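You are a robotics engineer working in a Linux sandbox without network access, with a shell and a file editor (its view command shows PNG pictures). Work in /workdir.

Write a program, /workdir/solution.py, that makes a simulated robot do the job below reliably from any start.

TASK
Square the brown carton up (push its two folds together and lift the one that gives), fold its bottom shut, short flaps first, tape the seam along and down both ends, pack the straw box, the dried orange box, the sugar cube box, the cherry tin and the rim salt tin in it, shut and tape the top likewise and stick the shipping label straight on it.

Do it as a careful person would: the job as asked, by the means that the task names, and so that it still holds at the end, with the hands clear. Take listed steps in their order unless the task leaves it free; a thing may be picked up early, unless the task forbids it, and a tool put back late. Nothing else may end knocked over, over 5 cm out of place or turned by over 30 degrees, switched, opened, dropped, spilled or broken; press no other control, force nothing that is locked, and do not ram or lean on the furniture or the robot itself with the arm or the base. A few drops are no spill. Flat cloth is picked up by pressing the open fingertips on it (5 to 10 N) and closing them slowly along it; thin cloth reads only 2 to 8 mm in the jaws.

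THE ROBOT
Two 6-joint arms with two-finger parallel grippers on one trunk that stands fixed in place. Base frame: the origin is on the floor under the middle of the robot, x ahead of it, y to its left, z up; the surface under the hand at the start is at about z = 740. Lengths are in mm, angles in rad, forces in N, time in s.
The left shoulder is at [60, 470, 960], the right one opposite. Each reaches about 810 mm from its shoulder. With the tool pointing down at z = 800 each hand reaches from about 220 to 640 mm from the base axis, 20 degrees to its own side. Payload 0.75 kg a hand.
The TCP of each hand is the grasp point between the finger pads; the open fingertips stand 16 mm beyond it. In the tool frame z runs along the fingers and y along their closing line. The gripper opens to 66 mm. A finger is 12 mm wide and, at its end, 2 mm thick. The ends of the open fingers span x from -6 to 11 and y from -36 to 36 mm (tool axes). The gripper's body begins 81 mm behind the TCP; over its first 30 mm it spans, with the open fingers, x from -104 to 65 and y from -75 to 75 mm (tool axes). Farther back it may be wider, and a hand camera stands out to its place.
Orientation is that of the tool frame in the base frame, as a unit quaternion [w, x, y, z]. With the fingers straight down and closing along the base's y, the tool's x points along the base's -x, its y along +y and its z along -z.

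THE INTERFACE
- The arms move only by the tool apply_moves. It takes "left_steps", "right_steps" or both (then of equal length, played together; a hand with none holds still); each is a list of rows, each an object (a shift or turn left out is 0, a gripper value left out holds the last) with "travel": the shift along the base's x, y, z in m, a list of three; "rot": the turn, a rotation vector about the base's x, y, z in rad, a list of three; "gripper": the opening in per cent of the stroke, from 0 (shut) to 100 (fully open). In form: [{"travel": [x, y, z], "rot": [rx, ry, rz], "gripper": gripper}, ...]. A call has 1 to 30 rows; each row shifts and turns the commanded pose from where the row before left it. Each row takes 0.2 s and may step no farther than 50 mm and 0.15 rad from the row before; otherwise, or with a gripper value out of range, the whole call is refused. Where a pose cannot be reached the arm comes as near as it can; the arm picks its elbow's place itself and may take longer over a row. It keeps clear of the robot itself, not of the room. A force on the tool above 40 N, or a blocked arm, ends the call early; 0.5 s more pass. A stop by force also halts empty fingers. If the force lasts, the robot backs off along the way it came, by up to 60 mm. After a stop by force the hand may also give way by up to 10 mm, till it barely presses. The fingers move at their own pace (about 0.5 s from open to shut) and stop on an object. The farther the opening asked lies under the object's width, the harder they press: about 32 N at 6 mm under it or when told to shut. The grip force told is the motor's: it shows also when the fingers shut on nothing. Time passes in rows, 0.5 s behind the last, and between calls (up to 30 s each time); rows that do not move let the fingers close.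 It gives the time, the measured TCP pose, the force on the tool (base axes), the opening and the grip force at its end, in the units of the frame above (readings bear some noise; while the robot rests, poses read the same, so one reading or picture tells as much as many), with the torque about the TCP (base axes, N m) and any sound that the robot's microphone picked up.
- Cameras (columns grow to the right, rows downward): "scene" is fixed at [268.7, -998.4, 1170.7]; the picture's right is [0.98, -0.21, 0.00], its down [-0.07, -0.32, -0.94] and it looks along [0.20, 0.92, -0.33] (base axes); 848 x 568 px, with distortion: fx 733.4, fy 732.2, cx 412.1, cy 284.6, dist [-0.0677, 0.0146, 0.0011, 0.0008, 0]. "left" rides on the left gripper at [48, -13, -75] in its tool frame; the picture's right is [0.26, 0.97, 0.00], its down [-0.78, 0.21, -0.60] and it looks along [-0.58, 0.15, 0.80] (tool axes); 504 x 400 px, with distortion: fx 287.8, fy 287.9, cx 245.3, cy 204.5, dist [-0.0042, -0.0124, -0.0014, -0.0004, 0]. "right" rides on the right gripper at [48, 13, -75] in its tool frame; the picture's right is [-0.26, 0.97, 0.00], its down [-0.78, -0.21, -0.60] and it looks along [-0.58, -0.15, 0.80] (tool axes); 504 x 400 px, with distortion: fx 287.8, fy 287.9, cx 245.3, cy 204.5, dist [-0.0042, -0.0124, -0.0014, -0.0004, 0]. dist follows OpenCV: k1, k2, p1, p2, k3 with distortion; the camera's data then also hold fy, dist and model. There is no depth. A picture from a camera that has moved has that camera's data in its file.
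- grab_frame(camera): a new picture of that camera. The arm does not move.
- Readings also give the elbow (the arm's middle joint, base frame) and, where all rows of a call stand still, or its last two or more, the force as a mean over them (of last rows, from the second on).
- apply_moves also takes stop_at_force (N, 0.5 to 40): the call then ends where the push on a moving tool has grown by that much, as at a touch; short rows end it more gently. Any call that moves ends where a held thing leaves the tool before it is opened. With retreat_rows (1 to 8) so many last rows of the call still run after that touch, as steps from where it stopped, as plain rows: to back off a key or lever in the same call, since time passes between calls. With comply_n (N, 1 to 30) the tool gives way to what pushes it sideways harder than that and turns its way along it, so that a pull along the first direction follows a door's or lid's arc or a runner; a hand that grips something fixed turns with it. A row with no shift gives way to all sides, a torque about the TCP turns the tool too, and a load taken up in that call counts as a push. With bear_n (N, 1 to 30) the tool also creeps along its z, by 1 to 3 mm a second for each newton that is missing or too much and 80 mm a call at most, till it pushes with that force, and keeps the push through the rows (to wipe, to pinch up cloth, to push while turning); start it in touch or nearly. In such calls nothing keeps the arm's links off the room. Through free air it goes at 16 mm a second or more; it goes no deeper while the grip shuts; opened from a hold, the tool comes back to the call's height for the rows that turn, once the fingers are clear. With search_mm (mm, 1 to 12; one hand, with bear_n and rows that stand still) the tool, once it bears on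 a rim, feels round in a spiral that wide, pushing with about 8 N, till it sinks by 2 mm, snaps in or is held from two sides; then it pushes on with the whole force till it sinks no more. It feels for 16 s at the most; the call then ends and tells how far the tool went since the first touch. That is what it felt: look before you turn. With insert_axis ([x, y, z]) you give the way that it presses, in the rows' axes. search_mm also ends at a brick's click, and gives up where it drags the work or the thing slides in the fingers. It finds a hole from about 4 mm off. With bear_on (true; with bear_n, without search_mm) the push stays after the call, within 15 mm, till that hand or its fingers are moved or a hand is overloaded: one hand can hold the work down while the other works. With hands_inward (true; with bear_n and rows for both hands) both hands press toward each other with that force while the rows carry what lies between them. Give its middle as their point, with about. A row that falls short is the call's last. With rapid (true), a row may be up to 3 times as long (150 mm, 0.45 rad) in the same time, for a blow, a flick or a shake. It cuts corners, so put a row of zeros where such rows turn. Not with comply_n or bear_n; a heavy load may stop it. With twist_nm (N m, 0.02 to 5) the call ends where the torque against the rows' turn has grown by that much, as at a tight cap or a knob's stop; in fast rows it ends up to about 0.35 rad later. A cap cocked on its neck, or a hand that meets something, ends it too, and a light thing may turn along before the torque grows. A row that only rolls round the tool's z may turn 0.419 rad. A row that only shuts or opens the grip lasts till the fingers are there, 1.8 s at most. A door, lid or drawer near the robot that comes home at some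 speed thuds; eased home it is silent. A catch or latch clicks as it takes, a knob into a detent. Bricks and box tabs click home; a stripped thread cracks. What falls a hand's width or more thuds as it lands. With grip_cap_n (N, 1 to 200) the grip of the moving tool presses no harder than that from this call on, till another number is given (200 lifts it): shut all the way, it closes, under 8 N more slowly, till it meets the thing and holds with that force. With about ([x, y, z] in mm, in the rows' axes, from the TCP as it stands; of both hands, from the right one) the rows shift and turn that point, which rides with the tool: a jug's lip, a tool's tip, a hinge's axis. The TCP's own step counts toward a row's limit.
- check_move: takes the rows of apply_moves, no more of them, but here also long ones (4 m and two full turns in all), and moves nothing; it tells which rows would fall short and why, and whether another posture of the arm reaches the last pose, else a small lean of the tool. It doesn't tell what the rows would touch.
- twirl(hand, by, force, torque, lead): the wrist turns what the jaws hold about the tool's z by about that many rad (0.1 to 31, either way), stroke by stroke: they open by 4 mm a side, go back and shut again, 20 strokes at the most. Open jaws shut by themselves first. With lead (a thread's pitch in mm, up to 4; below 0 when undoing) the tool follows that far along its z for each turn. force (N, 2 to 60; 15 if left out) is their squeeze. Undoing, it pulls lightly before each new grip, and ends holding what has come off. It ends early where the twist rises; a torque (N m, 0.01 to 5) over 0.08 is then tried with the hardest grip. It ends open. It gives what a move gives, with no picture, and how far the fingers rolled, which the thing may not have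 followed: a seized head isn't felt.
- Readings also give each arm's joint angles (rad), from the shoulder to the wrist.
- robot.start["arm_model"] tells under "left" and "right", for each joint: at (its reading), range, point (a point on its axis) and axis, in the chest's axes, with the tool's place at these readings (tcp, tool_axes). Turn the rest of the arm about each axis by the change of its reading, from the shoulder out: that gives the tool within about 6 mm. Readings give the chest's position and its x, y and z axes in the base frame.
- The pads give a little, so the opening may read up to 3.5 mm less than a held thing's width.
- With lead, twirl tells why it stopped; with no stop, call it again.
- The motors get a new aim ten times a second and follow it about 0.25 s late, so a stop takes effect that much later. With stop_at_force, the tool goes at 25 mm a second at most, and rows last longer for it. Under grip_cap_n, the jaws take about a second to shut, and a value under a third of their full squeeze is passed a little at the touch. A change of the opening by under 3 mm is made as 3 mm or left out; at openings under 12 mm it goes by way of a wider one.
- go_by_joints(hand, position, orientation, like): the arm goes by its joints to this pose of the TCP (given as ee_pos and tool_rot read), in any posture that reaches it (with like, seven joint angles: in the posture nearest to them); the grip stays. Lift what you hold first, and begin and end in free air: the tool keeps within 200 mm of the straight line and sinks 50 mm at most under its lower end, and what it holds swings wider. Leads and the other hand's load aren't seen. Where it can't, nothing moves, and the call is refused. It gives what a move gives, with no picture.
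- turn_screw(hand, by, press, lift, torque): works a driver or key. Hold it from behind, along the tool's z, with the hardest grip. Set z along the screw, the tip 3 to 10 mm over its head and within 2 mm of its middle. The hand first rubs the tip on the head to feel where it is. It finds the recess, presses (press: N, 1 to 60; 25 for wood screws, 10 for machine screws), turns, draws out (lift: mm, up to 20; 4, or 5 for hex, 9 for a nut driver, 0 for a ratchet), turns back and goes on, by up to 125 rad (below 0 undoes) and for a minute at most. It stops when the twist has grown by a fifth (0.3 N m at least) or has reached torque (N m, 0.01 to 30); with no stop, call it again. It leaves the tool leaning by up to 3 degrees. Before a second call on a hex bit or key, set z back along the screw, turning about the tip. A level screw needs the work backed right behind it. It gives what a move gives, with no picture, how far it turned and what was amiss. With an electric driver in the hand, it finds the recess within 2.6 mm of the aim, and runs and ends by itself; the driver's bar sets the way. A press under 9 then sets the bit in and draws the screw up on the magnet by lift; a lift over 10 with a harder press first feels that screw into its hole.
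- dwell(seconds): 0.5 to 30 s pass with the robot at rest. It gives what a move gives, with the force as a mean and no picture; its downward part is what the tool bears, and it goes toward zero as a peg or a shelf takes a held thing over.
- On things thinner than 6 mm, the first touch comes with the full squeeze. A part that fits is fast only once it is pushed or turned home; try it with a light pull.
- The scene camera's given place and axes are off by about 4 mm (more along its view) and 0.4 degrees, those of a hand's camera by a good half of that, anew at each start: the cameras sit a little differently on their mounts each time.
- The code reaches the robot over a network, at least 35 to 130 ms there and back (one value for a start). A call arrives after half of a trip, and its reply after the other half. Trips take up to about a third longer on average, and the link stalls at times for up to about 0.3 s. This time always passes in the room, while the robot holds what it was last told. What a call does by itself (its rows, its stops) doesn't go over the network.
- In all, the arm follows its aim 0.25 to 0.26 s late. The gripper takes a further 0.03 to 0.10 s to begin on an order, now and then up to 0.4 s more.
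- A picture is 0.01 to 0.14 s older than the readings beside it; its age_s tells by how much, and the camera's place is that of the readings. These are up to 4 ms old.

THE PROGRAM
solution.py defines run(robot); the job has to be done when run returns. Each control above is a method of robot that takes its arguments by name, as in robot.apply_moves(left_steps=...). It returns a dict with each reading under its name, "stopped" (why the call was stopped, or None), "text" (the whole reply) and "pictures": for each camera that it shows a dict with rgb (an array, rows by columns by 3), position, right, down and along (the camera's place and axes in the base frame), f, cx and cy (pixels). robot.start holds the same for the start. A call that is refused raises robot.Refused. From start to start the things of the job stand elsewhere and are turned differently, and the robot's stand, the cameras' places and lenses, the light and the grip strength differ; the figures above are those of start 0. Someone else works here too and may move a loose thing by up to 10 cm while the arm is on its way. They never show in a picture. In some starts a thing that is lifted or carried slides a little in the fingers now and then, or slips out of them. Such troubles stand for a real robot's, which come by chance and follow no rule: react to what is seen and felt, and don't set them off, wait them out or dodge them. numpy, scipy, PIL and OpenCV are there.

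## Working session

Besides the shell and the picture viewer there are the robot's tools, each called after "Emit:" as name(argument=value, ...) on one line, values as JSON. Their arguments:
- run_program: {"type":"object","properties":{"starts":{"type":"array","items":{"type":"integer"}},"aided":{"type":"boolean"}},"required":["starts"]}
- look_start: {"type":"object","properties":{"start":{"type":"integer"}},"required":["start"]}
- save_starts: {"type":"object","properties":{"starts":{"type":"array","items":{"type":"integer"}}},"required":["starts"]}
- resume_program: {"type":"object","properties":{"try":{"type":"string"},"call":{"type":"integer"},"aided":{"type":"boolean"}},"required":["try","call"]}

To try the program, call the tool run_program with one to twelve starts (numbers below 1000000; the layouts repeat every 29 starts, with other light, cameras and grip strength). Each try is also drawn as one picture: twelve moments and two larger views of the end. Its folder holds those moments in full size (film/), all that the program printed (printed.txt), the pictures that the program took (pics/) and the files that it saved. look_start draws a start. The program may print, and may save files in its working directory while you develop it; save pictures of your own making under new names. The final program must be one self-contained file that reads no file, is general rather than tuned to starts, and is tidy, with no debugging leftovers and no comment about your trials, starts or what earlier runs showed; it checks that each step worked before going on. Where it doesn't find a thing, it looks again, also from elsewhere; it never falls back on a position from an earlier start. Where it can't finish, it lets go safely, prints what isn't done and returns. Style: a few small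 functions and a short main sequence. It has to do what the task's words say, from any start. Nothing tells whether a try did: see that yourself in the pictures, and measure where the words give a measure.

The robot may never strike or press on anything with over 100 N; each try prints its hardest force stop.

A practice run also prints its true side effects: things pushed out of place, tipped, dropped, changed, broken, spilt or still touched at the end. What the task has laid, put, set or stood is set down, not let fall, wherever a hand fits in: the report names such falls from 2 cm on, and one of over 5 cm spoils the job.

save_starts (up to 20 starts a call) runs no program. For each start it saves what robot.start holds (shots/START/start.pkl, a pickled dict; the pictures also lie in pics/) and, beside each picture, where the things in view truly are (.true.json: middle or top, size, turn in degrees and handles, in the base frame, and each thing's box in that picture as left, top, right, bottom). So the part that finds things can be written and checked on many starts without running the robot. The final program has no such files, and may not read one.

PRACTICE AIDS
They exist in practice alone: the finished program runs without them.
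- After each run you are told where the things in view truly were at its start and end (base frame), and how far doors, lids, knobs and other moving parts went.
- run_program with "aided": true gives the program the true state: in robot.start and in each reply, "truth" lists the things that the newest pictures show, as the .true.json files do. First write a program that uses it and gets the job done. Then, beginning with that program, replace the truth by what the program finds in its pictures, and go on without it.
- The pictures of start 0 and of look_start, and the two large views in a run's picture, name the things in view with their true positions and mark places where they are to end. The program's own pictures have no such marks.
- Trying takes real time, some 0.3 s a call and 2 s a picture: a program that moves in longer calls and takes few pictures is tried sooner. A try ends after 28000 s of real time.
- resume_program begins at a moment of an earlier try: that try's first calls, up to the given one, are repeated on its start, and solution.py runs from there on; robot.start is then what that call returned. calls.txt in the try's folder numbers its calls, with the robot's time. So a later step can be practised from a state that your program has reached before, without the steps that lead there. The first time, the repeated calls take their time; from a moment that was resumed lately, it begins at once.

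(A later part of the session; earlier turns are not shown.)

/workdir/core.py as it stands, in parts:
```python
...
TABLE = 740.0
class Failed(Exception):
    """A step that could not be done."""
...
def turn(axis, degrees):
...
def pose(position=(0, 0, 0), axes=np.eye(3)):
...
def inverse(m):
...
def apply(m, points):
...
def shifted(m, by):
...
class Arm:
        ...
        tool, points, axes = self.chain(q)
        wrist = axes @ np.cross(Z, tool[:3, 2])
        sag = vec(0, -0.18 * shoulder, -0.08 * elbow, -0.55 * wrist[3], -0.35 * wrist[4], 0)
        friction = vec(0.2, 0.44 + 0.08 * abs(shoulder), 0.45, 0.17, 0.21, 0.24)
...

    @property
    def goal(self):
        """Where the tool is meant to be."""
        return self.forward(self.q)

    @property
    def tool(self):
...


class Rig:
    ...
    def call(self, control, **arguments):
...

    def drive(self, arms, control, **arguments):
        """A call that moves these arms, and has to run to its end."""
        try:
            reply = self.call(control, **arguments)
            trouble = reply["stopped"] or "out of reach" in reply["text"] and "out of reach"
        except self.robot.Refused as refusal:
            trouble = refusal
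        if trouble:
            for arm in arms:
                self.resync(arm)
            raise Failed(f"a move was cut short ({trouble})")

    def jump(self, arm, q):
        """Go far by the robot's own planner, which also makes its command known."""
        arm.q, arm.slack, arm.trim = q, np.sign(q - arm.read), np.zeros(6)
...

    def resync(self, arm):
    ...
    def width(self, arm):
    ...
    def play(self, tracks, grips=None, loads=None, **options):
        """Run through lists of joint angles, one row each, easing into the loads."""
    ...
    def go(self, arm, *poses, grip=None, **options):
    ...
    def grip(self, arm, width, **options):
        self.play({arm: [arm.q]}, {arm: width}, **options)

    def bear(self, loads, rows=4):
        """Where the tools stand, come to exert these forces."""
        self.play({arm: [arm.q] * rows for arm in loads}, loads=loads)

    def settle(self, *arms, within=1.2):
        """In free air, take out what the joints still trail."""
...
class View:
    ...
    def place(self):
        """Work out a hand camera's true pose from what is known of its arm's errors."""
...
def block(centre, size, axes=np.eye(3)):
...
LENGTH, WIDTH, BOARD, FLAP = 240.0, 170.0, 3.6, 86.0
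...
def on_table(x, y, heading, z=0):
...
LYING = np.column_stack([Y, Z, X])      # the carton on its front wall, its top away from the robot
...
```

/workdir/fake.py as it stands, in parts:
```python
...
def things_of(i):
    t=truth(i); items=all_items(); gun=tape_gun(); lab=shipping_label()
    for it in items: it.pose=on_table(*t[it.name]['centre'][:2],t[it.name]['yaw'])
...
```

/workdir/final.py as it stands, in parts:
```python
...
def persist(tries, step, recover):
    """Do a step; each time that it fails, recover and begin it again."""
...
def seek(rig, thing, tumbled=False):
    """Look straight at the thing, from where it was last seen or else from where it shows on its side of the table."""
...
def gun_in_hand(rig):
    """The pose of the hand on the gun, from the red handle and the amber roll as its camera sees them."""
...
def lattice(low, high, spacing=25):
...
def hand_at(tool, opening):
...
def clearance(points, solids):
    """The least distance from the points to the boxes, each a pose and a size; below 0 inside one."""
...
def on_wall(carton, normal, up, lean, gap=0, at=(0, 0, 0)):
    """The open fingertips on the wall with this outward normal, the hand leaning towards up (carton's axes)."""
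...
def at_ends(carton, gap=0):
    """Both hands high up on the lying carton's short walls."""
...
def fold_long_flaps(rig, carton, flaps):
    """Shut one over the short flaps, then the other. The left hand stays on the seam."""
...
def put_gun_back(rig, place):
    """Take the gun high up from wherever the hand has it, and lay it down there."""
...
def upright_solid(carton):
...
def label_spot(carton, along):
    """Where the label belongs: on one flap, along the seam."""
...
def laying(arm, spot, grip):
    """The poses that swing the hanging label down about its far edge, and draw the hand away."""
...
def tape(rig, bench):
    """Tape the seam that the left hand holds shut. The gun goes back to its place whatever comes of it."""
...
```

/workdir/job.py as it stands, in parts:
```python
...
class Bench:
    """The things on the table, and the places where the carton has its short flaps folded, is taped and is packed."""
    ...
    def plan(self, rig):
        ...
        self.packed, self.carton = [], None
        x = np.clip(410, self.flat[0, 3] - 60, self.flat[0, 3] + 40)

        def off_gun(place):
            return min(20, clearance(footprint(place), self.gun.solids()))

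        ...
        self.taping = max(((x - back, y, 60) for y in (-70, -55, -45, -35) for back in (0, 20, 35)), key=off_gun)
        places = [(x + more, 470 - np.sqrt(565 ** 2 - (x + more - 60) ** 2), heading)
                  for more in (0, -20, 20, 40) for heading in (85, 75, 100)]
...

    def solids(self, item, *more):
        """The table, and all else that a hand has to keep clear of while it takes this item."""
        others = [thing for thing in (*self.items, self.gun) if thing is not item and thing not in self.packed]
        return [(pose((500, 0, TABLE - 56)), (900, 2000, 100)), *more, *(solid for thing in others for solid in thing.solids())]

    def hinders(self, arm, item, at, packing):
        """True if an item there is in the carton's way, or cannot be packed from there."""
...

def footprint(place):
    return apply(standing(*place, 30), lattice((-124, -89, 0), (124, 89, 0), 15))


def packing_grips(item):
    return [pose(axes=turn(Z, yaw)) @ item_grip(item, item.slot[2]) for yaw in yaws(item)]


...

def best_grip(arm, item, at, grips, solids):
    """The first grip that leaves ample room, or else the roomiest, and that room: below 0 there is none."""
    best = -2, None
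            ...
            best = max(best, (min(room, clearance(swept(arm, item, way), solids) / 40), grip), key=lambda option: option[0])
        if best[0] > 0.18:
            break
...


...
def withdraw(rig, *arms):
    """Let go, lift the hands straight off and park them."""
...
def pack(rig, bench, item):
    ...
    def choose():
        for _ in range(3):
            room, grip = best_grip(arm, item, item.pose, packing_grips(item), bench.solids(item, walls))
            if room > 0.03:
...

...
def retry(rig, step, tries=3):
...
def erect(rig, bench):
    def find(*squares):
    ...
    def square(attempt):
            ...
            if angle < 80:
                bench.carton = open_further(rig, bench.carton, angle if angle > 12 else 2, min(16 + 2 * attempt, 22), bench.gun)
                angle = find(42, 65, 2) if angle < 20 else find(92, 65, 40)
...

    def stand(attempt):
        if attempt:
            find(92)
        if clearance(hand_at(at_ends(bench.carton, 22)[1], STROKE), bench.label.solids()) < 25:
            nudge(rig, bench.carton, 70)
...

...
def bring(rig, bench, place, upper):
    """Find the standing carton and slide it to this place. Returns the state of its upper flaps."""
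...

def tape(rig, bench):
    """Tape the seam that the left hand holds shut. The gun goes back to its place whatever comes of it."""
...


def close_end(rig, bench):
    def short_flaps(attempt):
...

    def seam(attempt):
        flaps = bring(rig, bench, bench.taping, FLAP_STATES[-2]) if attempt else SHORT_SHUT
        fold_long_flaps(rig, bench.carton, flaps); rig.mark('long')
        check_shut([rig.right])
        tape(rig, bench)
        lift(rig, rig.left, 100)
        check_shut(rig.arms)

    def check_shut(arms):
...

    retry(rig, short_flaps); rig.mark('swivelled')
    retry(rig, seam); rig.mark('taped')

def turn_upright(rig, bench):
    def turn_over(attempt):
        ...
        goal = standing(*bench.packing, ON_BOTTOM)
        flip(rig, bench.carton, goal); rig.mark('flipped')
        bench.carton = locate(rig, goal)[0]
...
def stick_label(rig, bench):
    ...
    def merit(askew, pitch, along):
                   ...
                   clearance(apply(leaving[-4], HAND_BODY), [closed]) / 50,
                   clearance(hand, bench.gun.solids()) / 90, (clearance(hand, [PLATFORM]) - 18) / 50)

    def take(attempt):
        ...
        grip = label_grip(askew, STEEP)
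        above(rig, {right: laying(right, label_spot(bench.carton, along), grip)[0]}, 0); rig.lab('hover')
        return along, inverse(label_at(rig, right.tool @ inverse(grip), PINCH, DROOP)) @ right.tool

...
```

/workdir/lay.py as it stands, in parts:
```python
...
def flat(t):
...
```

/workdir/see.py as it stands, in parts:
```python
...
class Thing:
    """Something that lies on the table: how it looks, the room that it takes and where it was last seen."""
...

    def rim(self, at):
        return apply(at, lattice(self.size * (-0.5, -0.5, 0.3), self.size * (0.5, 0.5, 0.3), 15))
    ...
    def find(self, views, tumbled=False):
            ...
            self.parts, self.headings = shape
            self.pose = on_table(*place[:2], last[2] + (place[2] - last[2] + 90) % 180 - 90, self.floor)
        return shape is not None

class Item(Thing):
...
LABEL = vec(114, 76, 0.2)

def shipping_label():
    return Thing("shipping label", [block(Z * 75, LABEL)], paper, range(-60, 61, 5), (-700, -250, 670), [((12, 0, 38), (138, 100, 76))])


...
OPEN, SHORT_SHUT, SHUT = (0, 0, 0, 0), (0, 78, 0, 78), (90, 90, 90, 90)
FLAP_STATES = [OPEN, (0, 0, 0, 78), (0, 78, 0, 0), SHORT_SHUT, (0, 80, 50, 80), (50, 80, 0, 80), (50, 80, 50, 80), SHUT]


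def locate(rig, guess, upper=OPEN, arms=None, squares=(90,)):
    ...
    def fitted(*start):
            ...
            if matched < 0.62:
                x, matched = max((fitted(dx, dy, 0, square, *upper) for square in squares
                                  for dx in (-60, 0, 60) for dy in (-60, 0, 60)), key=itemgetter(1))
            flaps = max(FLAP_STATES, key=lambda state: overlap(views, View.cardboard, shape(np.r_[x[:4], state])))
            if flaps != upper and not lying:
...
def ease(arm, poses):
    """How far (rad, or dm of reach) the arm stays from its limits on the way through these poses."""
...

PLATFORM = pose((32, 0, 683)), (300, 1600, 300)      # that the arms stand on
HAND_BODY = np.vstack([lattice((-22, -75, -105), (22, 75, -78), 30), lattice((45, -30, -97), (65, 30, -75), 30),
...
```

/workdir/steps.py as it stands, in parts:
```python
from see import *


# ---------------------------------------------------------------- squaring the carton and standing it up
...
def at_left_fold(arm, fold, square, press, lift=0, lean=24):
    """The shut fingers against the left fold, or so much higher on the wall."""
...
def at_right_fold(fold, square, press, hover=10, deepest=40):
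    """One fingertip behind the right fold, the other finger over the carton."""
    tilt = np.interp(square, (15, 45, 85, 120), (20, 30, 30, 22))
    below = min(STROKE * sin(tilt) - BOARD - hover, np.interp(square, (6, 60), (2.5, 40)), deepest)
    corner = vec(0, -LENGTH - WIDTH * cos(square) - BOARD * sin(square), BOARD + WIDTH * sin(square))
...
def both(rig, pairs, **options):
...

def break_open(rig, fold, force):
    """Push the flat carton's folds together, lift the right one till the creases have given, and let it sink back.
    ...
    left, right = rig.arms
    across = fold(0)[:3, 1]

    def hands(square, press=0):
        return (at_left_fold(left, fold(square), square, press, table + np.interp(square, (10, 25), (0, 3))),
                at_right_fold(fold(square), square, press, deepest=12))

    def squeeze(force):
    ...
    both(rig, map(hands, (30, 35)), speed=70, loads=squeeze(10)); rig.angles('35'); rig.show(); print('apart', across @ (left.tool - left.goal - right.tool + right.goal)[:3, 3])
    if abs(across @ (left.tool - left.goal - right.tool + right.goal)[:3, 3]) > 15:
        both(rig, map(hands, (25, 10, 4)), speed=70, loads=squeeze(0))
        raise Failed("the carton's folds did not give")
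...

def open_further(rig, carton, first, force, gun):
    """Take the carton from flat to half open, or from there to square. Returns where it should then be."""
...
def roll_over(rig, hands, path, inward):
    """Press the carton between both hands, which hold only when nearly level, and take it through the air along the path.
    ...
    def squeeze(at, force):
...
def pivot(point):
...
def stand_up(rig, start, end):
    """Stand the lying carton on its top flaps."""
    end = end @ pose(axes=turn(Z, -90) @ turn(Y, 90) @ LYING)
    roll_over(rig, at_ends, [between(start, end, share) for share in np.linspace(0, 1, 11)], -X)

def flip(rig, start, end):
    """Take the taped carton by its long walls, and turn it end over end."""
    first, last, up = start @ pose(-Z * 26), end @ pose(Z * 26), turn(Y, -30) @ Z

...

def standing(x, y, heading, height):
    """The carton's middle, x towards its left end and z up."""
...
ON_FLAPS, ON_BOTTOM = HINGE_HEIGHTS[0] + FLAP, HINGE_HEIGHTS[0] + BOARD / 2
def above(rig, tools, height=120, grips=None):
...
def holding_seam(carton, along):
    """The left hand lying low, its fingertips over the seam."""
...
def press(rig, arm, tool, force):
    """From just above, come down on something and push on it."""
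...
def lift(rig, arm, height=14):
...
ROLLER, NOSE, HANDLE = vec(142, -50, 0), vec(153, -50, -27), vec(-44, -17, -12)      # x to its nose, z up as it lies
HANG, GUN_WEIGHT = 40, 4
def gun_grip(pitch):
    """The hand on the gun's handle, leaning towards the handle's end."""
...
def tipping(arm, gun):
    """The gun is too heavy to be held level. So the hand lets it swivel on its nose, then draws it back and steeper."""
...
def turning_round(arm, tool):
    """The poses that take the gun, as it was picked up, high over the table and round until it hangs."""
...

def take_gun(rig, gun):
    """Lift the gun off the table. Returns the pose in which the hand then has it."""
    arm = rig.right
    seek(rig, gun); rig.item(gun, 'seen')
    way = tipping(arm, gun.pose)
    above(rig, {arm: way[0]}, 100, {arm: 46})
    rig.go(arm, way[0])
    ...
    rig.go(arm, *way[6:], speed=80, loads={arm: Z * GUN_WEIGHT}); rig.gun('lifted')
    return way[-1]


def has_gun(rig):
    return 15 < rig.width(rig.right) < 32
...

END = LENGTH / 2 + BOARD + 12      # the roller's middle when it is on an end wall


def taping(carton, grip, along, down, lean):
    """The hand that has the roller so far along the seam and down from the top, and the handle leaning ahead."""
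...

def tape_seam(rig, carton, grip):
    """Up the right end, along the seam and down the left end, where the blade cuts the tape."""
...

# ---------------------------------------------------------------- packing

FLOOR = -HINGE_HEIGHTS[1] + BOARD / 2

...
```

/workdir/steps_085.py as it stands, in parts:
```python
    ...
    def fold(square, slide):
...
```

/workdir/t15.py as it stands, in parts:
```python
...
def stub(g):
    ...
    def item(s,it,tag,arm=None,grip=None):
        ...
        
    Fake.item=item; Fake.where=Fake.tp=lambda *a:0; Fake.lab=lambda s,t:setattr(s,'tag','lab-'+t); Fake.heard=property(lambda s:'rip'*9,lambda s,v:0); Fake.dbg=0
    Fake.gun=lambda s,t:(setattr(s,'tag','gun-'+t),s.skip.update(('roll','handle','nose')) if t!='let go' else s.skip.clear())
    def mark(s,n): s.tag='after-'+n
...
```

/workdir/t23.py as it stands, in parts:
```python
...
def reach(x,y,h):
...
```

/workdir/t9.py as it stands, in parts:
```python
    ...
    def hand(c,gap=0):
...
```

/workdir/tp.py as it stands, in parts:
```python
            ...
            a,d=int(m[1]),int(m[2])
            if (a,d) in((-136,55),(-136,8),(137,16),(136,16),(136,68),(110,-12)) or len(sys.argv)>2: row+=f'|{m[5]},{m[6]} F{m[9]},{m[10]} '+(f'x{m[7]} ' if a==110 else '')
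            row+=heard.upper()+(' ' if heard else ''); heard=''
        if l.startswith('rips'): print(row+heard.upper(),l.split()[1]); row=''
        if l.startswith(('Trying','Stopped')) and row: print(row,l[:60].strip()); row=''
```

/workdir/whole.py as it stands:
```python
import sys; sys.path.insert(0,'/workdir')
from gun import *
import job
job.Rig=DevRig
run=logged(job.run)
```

```bash
cd /workdir && python3 - <<'E'
import re
def sub(f,a,b,n=1):
    s=open(f).read(); assert s.count(a)==n,(f,a[:60],s.count(a)); open(f,'w').write(s.replace(a,b))
def between(f,a,b,new):
    s=open(f).read(); i=s.index(a); j=s.index(b,i); open(f,'w').write(s[:i]+new+s[j:])
# core
between('core.py','    def drive(self','    def jump(','''    def drive(self, arms, control, **arguments):
        """A call that moves these arms, and has to run to its end. A stop resets the commands of both."""
        try:
            reply = self.call(control, **arguments)
            trouble = reply["stopped"] or "out of reach" in reply["text"] and "out of reach"
            arms = self.arms if reply["stopped"] else arms
        except self.robot.Refused as refusal:
            trouble = refusal
        if trouble:
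            for arm in arms:
                self.resync(arm)
            raise Failed(f"a move was cut short ({trouble})")

''')
sub('core.py','''        self.play({arm: [arm.q]}, {arm: width}, **options)
''','''        try:
            self.play({arm: [arm.q]}, {arm: width}, **options)
        except Failed:
            if abs(self.width(arm) - width) > 5:
                raise
''')
# see
sub('see.py','''            self.pose = on_table(*place[:2], last[2] + (place[2] - last[2] + 90) % 180 - 90, self.floor)
''','''            turned = 0 if self.round else (place[2] - last[2] + 90) % 180 - 90
            self.pose = on_table(*place[:2], last[2] + turned, self.floor)
''')
sub('see.py','''
    @property
    def round(self):
        return len(self.headings) == 1
''','')
sub('see.py','''    def rim(self, at):''','''    @property
    def round(self):
        return len(self.headings) == 1

    def rim(self, at):''')
sub('see.py','''def shipping_label():
    return Thing("shipping label", [block(Z * 75, LABEL)], paper, range(-60, 61, 5), (-700, -250, 670), [((12, 0, 38), (138, 100, 76))])
''','''def shipping_label(flat):
    """It lies on its feeder, well to the right of the flat carton and of the leaflet behind that."""
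    span, bulk = (flat[1, 3] - 640, flat[1, 3] - 280, 700), [((12, 0, 38), (138, 100, 76))]
    return Thing("shipping label", [block(Z * 75, LABEL)], paper, range(-60, 61, 5), span, bulk)
''')
sub('see.py','''                x, matched = max((fitted(dx, dy, 0, square, *upper) for square in squares
                                  for dx in (-60, 0, 60) for dy in (-60, 0, 60)), key=itemgetter(1))
''','''                x, matched = max((fitted(*stray, square, *upper) for square in squares for stray in STRAYS), key=itemgetter(1))
''')
sub('see.py','''(50, 80, 50, 80), SHUT]
''','''(50, 80, 50, 80), SHUT]
STRAYS = [(dx, dy, 0) for dx in (-60, 0, 60) for dy in (-60, 0, 60)] + [(0, 0, turned) for turned in (-60, -30, 30, 60)]
''')
sub('see.py','''PLATFORM = pose((32, 0, 683)), (300, 1600, 300)      # that the arms stand on''','''PLATFORM = pose((32, 0, 683)), (348, 1600, 348)      # that the arms stand on, and the margin that the robot keeps''')
sub('fake.py','lab=shipping_label()','lab=shipping_label(on_table(*flat(t)))')
# steps
sub('steps.py','np.interp(square, (6, 60), (2.5, 40))','np.interp(square, (6, 60), (0.5, 40))')
sub('steps.py','def break_open(rig, fold, force):','def break_open(rig, fold, attempt):')
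sub('steps.py','''    across = fold(0)[:3, 1]

    def hands(square, press=0):
        return (at_left_fold(left, fold(square), square, press, table + np.interp(square, (10, 25), (0, 3))),
                at_right_fold(fold(square), square, press, deepest=12))
''','''    across, force, higher_by = fold(0)[:3, 1], min(18 + 1.5 * attempt, 22), (0, 1.5, -1.5)[attempt % 3]

    def hands(square, press=0, lift=0):
        return (at_left_fold(left, fold(square), square, press, table + lift + np.interp(square, (10, 25), (0, 3))),
                shifted(at_right_fold(fold(square), square, press, deepest=12), Z * higher_by))
''')
sub('steps.py','''[:3, 3]) > 15:
        both(rig, map(hands, (25, 10, 4)), speed=70, loads=squeeze(0))''','''[:3, 3]) > 11.5:
        both(rig, [hands(square, lift=6) for square in (25, 10, 4)], speed=70, loads=squeeze(0))''')
sub('steps.py','def open_further(rig, carton, first, force, gun):','def open_further(rig, carton, first, attempt, gun):')
sub('steps.py','        break_open(rig, fold, force)','        break_open(rig, fold, attempt)')
between('steps.py','    end = end @ pose(axes=turn(Z, -90) @ turn(Y, 90) @ LYING)','\n\ndef flip','''    last = end @ pose(axes=turn(Z, -90) @ LYING)
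    path = [between(start, last, share) @ pose(axes=turn(X, 90 * share)) for share in np.linspace(0, 1, 11)]
    roll_over(rig, at_ends, path, -X)
''')
between('steps.py','def take_gun(rig, gun):','    above(rig, {arm: way[0]}, 100','''def take_gun(rig, gun):
    """Lift the gun off the table, and turn it till it hangs from the hand."""
    arm = rig.right
    way = tipping(arm, gun.pose)
''')
sub('steps.py','''    return way[-1]


def has_gun''','''    rig.go(arm, *turning_round(arm, way[-1])); rig.gun('hanging')


def has_gun''')
between('steps.py','def tape_seam(rig, carton, grip):','\n\n# ---------------------------------------------------------------- packing','''def tape_seam(rig, carton, grip, rips):
    """Up the right end, along the seam and down the left end, where the blade cuts the tape.

    Tape is heard to rip off the roll as it sticks, and rips counts that for each of the three stretches."""
    left, right = rig.arms
    ahead = carton[:3, 0]

    def roll(stages, push=0 * Z, speed=50):
        way = [taping(carton, grip, *stage) for stage in stages]
        lever = apply(way[-1] @ inverse(grip), ROLLER) - way[-1][:3, 3]
        rig.go(right, *way, speed=speed, loads={right: np.r_[push + Z * GUN_WEIGHT, np.cross(lever, push)]}); rig.tp(carton, stages[-1])

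    def stuck(stretch):
        rips[stretch] += rig.heard.count("rip")
        rig.heard = ""
        return rips[stretch] >= ENOUGH_RIPS[stretch]

    def on_end(side, lean, down, *runs):
        """The roller would catch on the carton's edge, so it begins each run from outside."""
        for force, (start, end) in product((6.5, 9, 12), runs):
            roll([(side * (END + 12), down, lean)] * 2)
            roll([(side * (END + 12), start, lean)], speed=80)
            rig.settle(right)
            roll([(side * END, start, lean)] * 4, -ahead * side * force)
            roll([(side * END, end, lean)], -ahead * side * force)
            down = end
            if end == runs[-1][1] and stuck(1 + side):
                return
        raise Failed("the tape did not stick to the carton's end")

    hanging, clear, rig.heard = right.goal, min(55, carton[2, 3] + ON_BOTTOM - TABLE - 135), ""
    rig.bear({left: -Z * 12}, 2)
    rig.go(right, shifted(taping(carton, grip, -END - 25, clear, 14), carton[:3, 1] * 140))
    roll([(-END - 22, clear, 14), (-END - 16, 55, 11)], speed=120)
    on_end(-1, 11, 55, (55, 8))
    roll([(-END, -12, 14), (-END + 12, -18, 15), (-108, -15, 16)])
    roll([(-108, -12, 16)] * 3, -Z * 7)
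    roll([(-60, -12, 20)], -Z * 7)
    lift(rig, left)
    aside = shifted(holding_seam(carton, 20), carton[:3, 1] * -65)
    rig.go(left, shifted(aside, Z * 14))
    press(rig, left, aside, 12)
    roll([(0, -12, 28), (118, -12, 53)], -Z * 7, 60)
    roll([(END - 8, -19, 54), (END + 12, -12, 55)])
    if not stuck(1):
        raise Failed("too little tape stuck to the seam")
    on_end(1, 55, -12, (9, 9), (27, 60))
    roll([(END + 10, 60, 46), (END + 22, 58, 40), (END + 20, -35, 38)], speed=100)
    rig.go(right, shifted(hanging, Z * (right.goal[2, 3] + 45 - hanging[2, 3])))
    print('rips', rips, 'snap' in rig.heard)
''')
sub('steps.py','''END = LENGTH / 2 + BOARD + 12      # the roller's middle when it is on an end wall
''','''END = LENGTH / 2 + BOARD + 12      # the roller's middle when it is on an end wall
ENOUGH_RIPS = 1, 4, 2
''')
sub('steps.py','from see import *\n','from see import *\nfrom itertools import product\n')
E
cat > t33.py <<'E'
from t23 import *
def short(x,y,h,stages):
    return min(ease(R,[taping(standing(x,y,h,z),gun_grip(p),*s) for s in stages]) for z in (ON_FLAPS,ON_BOTTOM) for p in (40,50))
st=[(-END-22,55,11),(0,-12,28),(END+12,9,55),(END+12,60,55)]
print(gun_grip(45)[:3,3])
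for x in(375,410,430,445):
    for y in(-70,-40,-20,0,10):
        print(x,y,' '.join('%d:%5.2f/%5.2f/%5.2f'%(h,*reach(x,y,h),short(x,y,h,st)) for h in(60,64,68)))
E
OMP_NUM_THREADS=1 python3 t33.py
```

```text
[-51.07 -17.    -4.93]
375 -70 60: 0.28/ 0.54/ 0.30 64: 0.26/ 0.46/ 0.35 68: 0.27/ 0.39/ 0.27
375 -40 60: 0.26/ 0.55/ 0.28 64: 0.29/ 0.51/ 0.35 68: 0.28/ 0.44/ 0.31
375 -20 60: 0.09/ 0.52/ 0.15 64: 0.30/ 0.55/ 0.34 68: 0.30/ 0.48/ 0.34
375 0 60:-1.00/ 0.46/-1.00 64: 0.13/ 0.45/ 0.23 68: 0.32/ 0.44/ 0.37
375 10 60:-1.00/ 0.39/-1.00 64: 0.05/ 0.38/ 0.13 68: 0.26/ 0.37/ 0.38
410 -70 60: 0.28/ 0.52/ 0.36 64: 0.28/ 0.50/ 0.29 68: 0.23/ 0.42/ 0.23
410 -40 60: 0.28/ 0.55/ 0.35 64: 0.31/ 0.54/ 0.34 68: 0.28/ 0.47/ 0.27
410 -20 60: 0.11/ 0.42/ 0.20 64: 0.32/ 0.41/ 0.37 68: 0.23/ 0.39/ 0.30
410 0 60:-1.00/ 0.37/-1.00 64: 0.15/ 0.41/ 0.28 68: 0.13/ 0.44/ 0.22
410 10 60:-1.00/ 0.38/-1.00 64: 0.06/ 0.33/ 0.19 68: 0.07/ 0.36/ 0.17
430 -70 60: 0.30/ 0.49/ 0.34 64: 0.28/ 0.51/ 0.27 68: 0.22/ 0.44/ 0.21
430 -40 60: 0.28/ 0.43/ 0.39 64: 0.28/ 0.42/ 0.32 68: 0.19/ 0.41/ 0.26
430 -20 60: 0.11/ 0.30/ 0.22 64: 0.18/ 0.45/ 0.28 68: 0.09/ 0.45/ 0.18
430 0 60:-1.00/ 0.38/ 0.03 64: 0.08/ 0.31/ 0.18 68:-1.00/ 0.34/ 0.08
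430 10 60:-1.00/ 0.30/-1.00 64: 0.02/ 0.36/ 0.13 68:-1.00/ 0.36/ 0.02
445 -70 60: 0.31/ 0.46/ 0.33 64: 0.26/ 0.48/ 0.26 68: 0.21/ 0.46/ 0.21
445 -40 60: 0.26/ 0.34/ 0.37 64: 0.17/ 0.33/ 0.27 68: 0.08/ 0.32/ 0.16
445 -20 60: 0.10/ 0.35/ 0.23 64: 0.08/ 0.38/ 0.17 68:-1.00/ 0.41/ 0.06
445 0 60:-1.00/ 0.31/ 0.04 64:-1.00/ 0.35/ 0.07 68:-1.00/ 0.35/-1.00
445 10 60:-1.00/ 0.23/-1.00 64:-1.00/ 0.30/-1.00 68:-1.00/ 0.35/-1.00
```

```bash
cd /workdir && cat > t33.py <<'E'
from t23 import *
def each(x,y,h,stages):
    return [min(ease(R,[taping(standing(x,y,h,z),gun_grip(p),*s)]) for z in (ON_FLAPS,ON_BOTTOM) for p in (41,49)) for s in stages]
st=[(-END-22,-30,14),(-END-22,55,11),(-END,8,11),(-60,-12,20),(0,-12,28),(118,-12,53),(END+12,-12,55),(END+12,27,55),(END,60,55),(END+12,60,55),(END+22,58,40),(END+20,-35,38)]
print(st)
for p in ((410,-70,60),(375,-20,60),(375,0,64),(410,0,64),(410,0,68),(430,-20,64),(430,0,64),(430,-10,64),(430,-10,66),(445,-20,64)):
    print(p,np.round(each(*p,st),2))
E
OMP_NUM_THREADS=1 python3 t33.py
```

```text
[(-157.6, -30, 14), (-157.6, 55, 11), (-135.6, 8, 11), (-60, -12, 20), (0, -12, 28), (118, -12, 53), (147.6, -12, 55), (147.6, 27, 55), (135.6, 60, 55), (147.6, 60, 55), (157.6, 58, 40), (155.6, -35, 38)]
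(410, -70, 60) [0.42 0.37 0.45 0.31 0.39 0.72 0.63 0.58 0.55 0.53 0.73 0.56]
(375, -20, 60) [0.41 0.3  0.39 0.36 0.51 0.31 0.12 0.24 0.37 0.33 0.48 0.12]
(375, 0, 64) [0.22 0.36 0.44 0.36 0.47 0.37 0.19 0.32 0.4  0.37 0.53 0.16]
(410, 0, 64) [-1.    0.36  0.21  0.38  0.43  0.4   0.25  0.38  0.41  0.39  0.56  0.18]
(410, 0, 68) [-1.    0.25  0.12  0.38  0.36  0.65  0.52  0.54  0.51  0.49  0.67  0.39]
(430, -20, 64) [-1.    0.31  0.18  0.37  0.38  0.6   0.46  0.52  0.49  0.47  0.65  0.35]
(430, 0, 64) [-1.    0.21  0.08  0.39  0.41  0.41  0.27  0.4   0.42  0.4   0.56  0.18]
(430, -10, 64) [-1.    0.26  0.13  0.38  0.4   0.5   0.36  0.48  0.46  0.44  0.62  0.26]
(430, -10, 66) [-1.    0.21  0.08  0.38  0.36  0.63  0.5   0.54  0.51  0.49  0.66  0.37]
(445, -20, 64) [-1.    0.2   0.07  0.39  0.37  0.6   0.47  0.52  0.49  0.47  0.65  0.35]
```

```bash
cd /workdir && cat > ed.py <<'E'
def sub(f,a,b,n=1):
    s=open(f).read(); assert s.count(a)==n,(f,a[:60],s.count(a)); open(f,'w').write(s.replace(a,b))
def span(f,a,b,new):
    s=open(f).read(); i=s.index(a); j=s.index(b,i); open(f,'w').write(s[:i]+new+s[j:])
E
python3 - <<'E'
from ed import *
sub('job.py','from itertools import product\n','')
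sub('job.py','shipping_label()','shipping_label(self.flat)')
span('job.py','''        x = np.clip(410, self.flat[0, 3] - 60''','''        places = [(x + more''','''        x = np.clip(410, self.flat[0, 3] - 60, self.flat[0, 3] + 40)
        self.short = max(((x, y, 3) for y in (-30, -10, 10)), key=lambda place: min(20, self.off_gun(place)))
        self.plan_taping(rig.right)
''')
sub('job.py','''    def solids(self, item, *more):''','''    def off_gun(self, place):
        return clearance(apply(standing(*place, 30), lattice((-124, -89, 0), (124, 89, 0), 15)), self.gun.solids())

    def plan_taping(self, arm):
        """The hand has to get to the gun beside the carton, and with it to both ends of the seam."""
        hand = np.vstack([hand_at(tool, 46) for tool in tipping(arm, self.gun.pose)])

        def merit(place):
            carton = standing(*place, ON_FLAPS)
            strokes = [[taping(carton, gun_grip(pitch), *stage) for stage in ((-END, -12, 14), (0, -12, 28), (END + 20, -35, 38))]
                       for pitch in (41, 49)]
            return min(0.25, self.off_gun(place) / 80, clearance(hand, [upright_solid(carton)]) / 150,
                       *(ease(arm, stroke) for stroke in strokes))

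        self.taping = max(product(self.short[0] - vec(0, 20, 35), range(-70, 11, 10), (60, 63, 66, 69)), key=merit); print('taping', self.taping, merit(self.taping))

    def solids(self, item, *more):''')
span('job.py','def footprint(place):','def packing_grips','')
sub('job.py','''(900, 2000, 100)), *more, *(solid for thing in others for solid in thing.solids())]''','''(900, 2000, 100)), PLATFORM, *more,
                *(solid for thing in others for solid in thing.solids())]''')
sub('job.py','''def best_grip(arm, item, at, grips, solids):''','''def best_grip(arm, item, at, grips, solids, ample=0.18):''')
sub('job.py','''        if best[0] > 0.18:''','''        if best[0] > ample:''')
sub('job.py','''packing_grips(item), bench.solids(item, walls))''','''packing_grips(item), bench.solids(item, walls), 0.4)''')
sub('job.py','''min(16 + 2 * attempt, 22), bench.gun)''','''attempt, bench.gun)''')
sub('job.py','''        if attempt:
            find(92)
        if clearance(hand_at(at_ends''','''        if attempt:
            square(attempt)
        if clearance(hand_at(at_ends''')
span('job.py','def tape(rig, bench):','def close_end','''def return_gun(rig, gun, home):
    """Lay the gun down at its home. If it has slipped from the hand elsewhere, take it up again for that."""
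    def astray():
        seek(rig, gun); rig.item(gun, 'seen')
        return np.any(np.greater(gap(gun.pose, home), (28, 0.42)))

    if not has_gun(rig):
        withdraw(rig, rig.right)
        if not astray():
            return
        take_gun(rig, gun)
    put_gun_back(rig, home)
    gun.pose = home
    if astray():
        raise Failed("the tape gun is not back in its place")


def tape(rig, bench, rips):
    """Tape the seam that the left hand holds shut. The gun goes back to its place whatever comes of it."""
    def fetch(attempt):
        take_gun(rig, bench.gun)
        grip = gun_in_hand(rig); print('in hand', rig.dbg); rig.mem['grip'] = grip; rig.mark('gun')
        return grip

    def put_back():
        persist(4, lambda attempt: return_gun(rig, bench.gun, bench.gun_home), lambda: rig.resync(rig.right))

    seek(rig, bench.gun); rig.item(bench.gun, 'seen')
    distance, angle = gap(bench.gun.pose, bench.gun_home)
    bench.gun_home = between(bench.gun.pose, bench.gun_home, 1 / max(1, distance / 25, angle / 0.3))
    try:
        tape_seam(rig, bench.carton, persist(3, fetch, put_back), rips)
    finally:
        put_back()


''')
sub('job.py','''        flaps = bring(rig, bench, bench.taping, FLAP_STATES[-2]) if attempt else SHORT_SHUT
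        fold_long_flaps(rig, bench.carton, flaps); rig.mark('long')
        check_shut([rig.right])
        tape(rig, bench)
        lift(rig, rig.left, 100)
        check_shut(rig.arms)
''','''        if np.any(np.less(rips, ENOUGH_RIPS)):
            flaps = bring(rig, bench, bench.taping, FLAP_STATES[-2]) if attempt else SHORT_SHUT
            fold_long_flaps(rig, bench.carton, flaps); rig.mark('long')
            check_shut([rig.right])
            tape(rig, bench, rips)
            lift(rig, rig.left, 100)
        check_shut(rig.arms)
''')
sub('job.py','''    retry(rig, short_flaps); rig.mark('swivelled')
''','''    rips = [0, 0, 0]
    bench.plan_taping(rig.right)
    retry(rig, short_flaps); rig.mark('swivelled')
''')
sub('job.py','(clearance(hand, [PLATFORM]) - 18) / 50','(clearance(hand, [PLATFORM]) + 6) / 50')
sub('job.py','''        above(rig, {right: laying(right, label_spot(bench.carton, along), grip)[0]}, 0); rig.lab('hover')
''','''        hover = laying(right, label_spot(bench.carton, along), grip)[0]
        above(rig, {right: hover}, 100)
        rig.go(right, hover); rig.lab('hover')
''')
sub('t15.py',"Fake.heard=property(lambda s:'rip'*9,lambda s,v:0)","Fake.heard=property(lambda s:'rip'*9,lambda s,v:0); job.has_gun=lambda rig:True")
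E
OMP_NUM_THREADS=1 OPENBLAS_NUM_THREADS=1 python3 t15.py | grep -v l-box | cut -c1-220
cat > t34.py <<'E'
from t23 import *
import time
for i in range(29):
    b=Bench.__new__(Bench); b.items,b.gun,b.label,b.flat=things_of(i); t=time.time(); print(i,end=' '); b.plan(g)
print(time.time()-t)
E
OMP_NUM_THREADS=1 python3 t34.py | sed 's/np.float64//g' | cut -c1-40 | paste - - - -
```

```text
   l-jointstep/pick_up@dri-gripped 6:2 
   l-leaflet/pick_up@rim-seen 10:0 
   l-leaflet/pick_up@sug-gripped 11:-2 
   r-roll/reach_folds@after-locate-after-cleared 11:-24 
   r-roll/break_open@after-locate-after-cleared 11:-14 
   l-cherry tin/overbend@85 14:5 
   r-leaflet/pick_up@sug-seen 19:-2 
   r-handle/reach_folds@after-locate-after-cleared 21:-9 
   r-handle/break_open@after-locate-after-cleared 21:-7 
   l-leaflet/pick_up@sug-seen 22:4 27:2 
   r-roll/roll_over@down 24:-13 
   l-reach/pick_up@che-left 26:5 
   l-range/pick_up@rim-seen 26:5 
0 taping ((415.0), -70, 60) 0.25	1 taping ((390.0), -40, 60) 0.25	2 taping ((415.0), -70, 60) 0.25	3 taping ((410.0), -70, 63) 0.25
4 taping ((410.0), -70, 60) 0.25	5 taping ((375.0), 10, 69) 0.24433764464	6 taping ((410.0), -70, 60) 0.25	7 taping ((410.0), -70, 60) 0.25
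8 taping ((410.0), -70, 60) 0.25	9 taping ((430.0), 0, 63) 0.068411712805	10 taping ((410.0), -70, 60) 0.25	11 taping ((410.0), -70, 60) 0.25
12 taping ((410.0), -70, 60) 0.25	13 taping ((410.0), -70, 60) 0.25	14 taping ((415.0), -70, 60) 0.25	15 taping ((415.0), -70, 60) 0.25
16 taping ((410.0), -70, 63) 0.25	17 taping ((390.0), 0, 66) 0.25	18 taping ((415.0), -70, 60) 0.25	19 taping ((410.0), -70, 60) 0.25
20 taping ((415.0), -70, 60) 0.25	21 taping ((410.0), -40, 69) 0.25	22 taping ((410.0), -70, 60) 0.25	23 taping ((410.0), -70, 60) 0.25
24 taping ((390.0), -20, 63) 0.25	25 taping ((390.0), -50, 60) 0.25	26 taping ((410.0), -70, 60) 0.25	27 taping ((410.0), -70, 63) 0.25
28 taping ((410.0), -70, 60) 0.25	0.6886749267578125		
```

```bash
cd /workdir && cat > t35.py <<'E'
from t23 import *
def hand(grip,gap):
    up=turn(Y,-30)@Z
    return hand_at(on_wall(grip, Y, up, 90 - 13 * grip[2, :3] @ up, gap),66)
import io,contextlib
for i in range(29):
    b=Bench.__new__(Bench); b.items,b.gun,b.label,b.flat=things_of(i)
    with contextlib.redirect_stdout(io.StringIO()): b.plan(g)
    first=standing(*b.taping,ON_FLAPS)@pose(-Z*26); last=standing(*b.packing,ON_BOTTOM)@pose(Z*26)@pose(axes=turn(Y,180))
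    st=standing(*b.short,ON_FLAPS)@ pose(axes=turn(Z, -90) @ LYING)@ pose(axes=turn(X, 90))
    c=[round(min(clearance(hand(p,gp),b.gun.solids()) for gp in (0,25))) for p in(first,last)]+[round(clearance(hand_at(at_ends(st,25)[1],66),b.gun.solids()))]
    if min(c)<30: print(i,np.round(b.packing),np.round(b.short),c,round(hand(last,0)[:,2].min()-740),round(hand(first,0)[:,2].min()-740))
E
OMP_NUM_THREADS=1 python3 t35.py
```

```text
1 [410.  26.  85.] [410. -30.   3.] [91, 19, 44] 23 23
2 [415.  30.  85.] [415. -30.   3.] [38, 30, 27] 23 23
3 [410.  26.  85.] [410. -30.   3.] [21, 28, 24] 23 23
5 [410.  26.  85.] [410. -10.   3.] [20, 13, 30] 23 23
7 [410.  26.  85.] [410. -30.   3.] [11, 10, 14] 23 23
8 [410.  26.  85.] [410. -30.   3.] [27, 30, 30] 23 23
9 [465.  76.  85.] [465. -10.   3.] [32, 20, 30] 23 23
11 [410.  26.  85.] [410. -30.   3.] [42, 30, 19] 23 23
16 [410.  26.  85.] [410. -30.   3.] [20, 28, 24] 23 23
17 [410.  26.  85.] [410. -30.   3.] [20, 7, 30] 23 23
19 [390.  11.  85.] [410. -30.   3.] [72, 26, 21] 23 23
21 [410.  26.  85.] [410. -30.   3.] [15, 20, 30] 23 23
22 [410.  26.  85.] [410. -30.   3.] [33, 26, 24] 23 23
23 [410.  26.  85.] [410. -30.   3.] [37, 30, 27] 23 23
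24 [410.  26.  85.] [410. -10.   3.] [31, -16, 15] 23 23
25 [410.  26.  85.] [410. -30.   3.] [70, 21, 40] 23 23
27 [410.  26.  85.] [410. -30.   3.] [20, 24, 24] 23 23
28 [410.  26.  85.] [410. -30.   3.] [19, 10, 14] 23 23
```

```bash
cd /workdir && python3 - <<'E'
from ed import *
span('steps.py','def flip(rig, start, end):','def standing(','''def at_sides(grip, gap=0):
    """Both hands on the long walls, round an axis through grip."""
    slant = turn(Y, -30)
    return (pivot(apply(grip, -Y * (WIDTH / 2 + BOARD + gap) - slant[:, 0] * 20)),
            on_wall(grip, Y, slant[:, 2], 90 - 13 * grip[2, :3] @ slant[:, 2], gap))


def end_over_end(start, end):
    first, last = start @ pose(-Z * 26), end @ pose(Z * 26)
    return [between(first, last, share) @ pose(axes=turn(Y, 180 * share)) for share in np.linspace(0, 1, 13)]


''')
sub('job.py','flip(rig, bench.carton, goal);','roll_over(rig, at_sides, end_over_end(bench.carton, goal), Y);')
span('job.py','''        places = [(x + more''','''    def off_gun''','''
        def bother(place):
            landing = end_over_end(standing(*self.taping, ON_FLAPS), standing(*place, ON_BOTTOM))[-1]
            return (-min(15, clearance(hand_at(at_sides(landing, 25)[1], STROKE), self.gun.solids())),
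                    sum(self.hinders(rig.left, item, item.pose, place) for item in self.items))

        self.packing = min(((x + more, 470 - np.sqrt(565 ** 2 - (x + more - 60) ** 2), heading)
                            for more in (0, -20, 20, 40) for heading in (85, 75, 100)), key=bother)

''')
E
OMP_NUM_THREADS=1 python3 t35.py | awk '$2!="[410." || $3!="26."  || $4!="85.]"'; OMP_NUM_THREADS=1 OPENBLAS_NUM_THREADS=1 python3 t15.py | grep -v l-box | cut -c1-220
```

```text
2 [415.  30.  85.] [415. -30.   3.] [38, 30, 27] 23 23
5 [430.  43.  75.] [410. -10.   3.] [20, 20, 30] 23 23
7 [410.  26.  75.] [410. -30.   3.] [11, 28, 14] 23 23
9 [465.  76.  85.] [465. -10.   3.] [32, 20, 30] 23 23
17 [430.  43.  85.] [410. -30.   3.] [20, 20, 30] 23 23
19 [390.  11.  85.] [410. -30.   3.] [72, 26, 21] 23 23
24 [390.  11.  75.] [410. -10.   3.] [31, 4, 15] 23 23
28 [410.  26.  75.] [410. -30.   3.] [19, 30, 14] 23 23
   l-jointstep/pick_up@dri-gripped 6:2 
   l-leaflet/pick_up@rim-seen 10:0 
   l-leaflet/pick_up@sug-gripped 11:-2 
   r-roll/reach_folds@after-locate-after-cleared 11:-24 
   r-roll/break_open@after-locate-after-cleared 11:-14 
   l-cherry tin/overbend@85 14:5 
   r-leaflet/pick_up@sug-seen 19:-2 
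   r-handle/reach_folds@after-locate-after-cleared 21:-9 
   r-handle/break_open@after-locate-after-cleared 21:-7 
   l-leaflet/pick_up@sug-seen 22:4 27:2 
   l-reach/pick_up@che-left 26:5 
   l-range/pick_up@rim-seen 26:5 
```

```bash
cd /workdir && for f in core see steps job; do cp $f.py ${f}_097.py; done; cp whole.py solution.py
sed -i 's/if (a,d) in((-136,55),(-136,8),(137,16),(136,16),(136,68),(110,-12))/if (a,d) in((-136,55),(-136,8),(136,9),(136,27),(136,60),(118,-12))/; s/a==110/a==118/; s/l.split()\[1\])/l[5:].strip())/' tp.py
```

```text
(no output)
```

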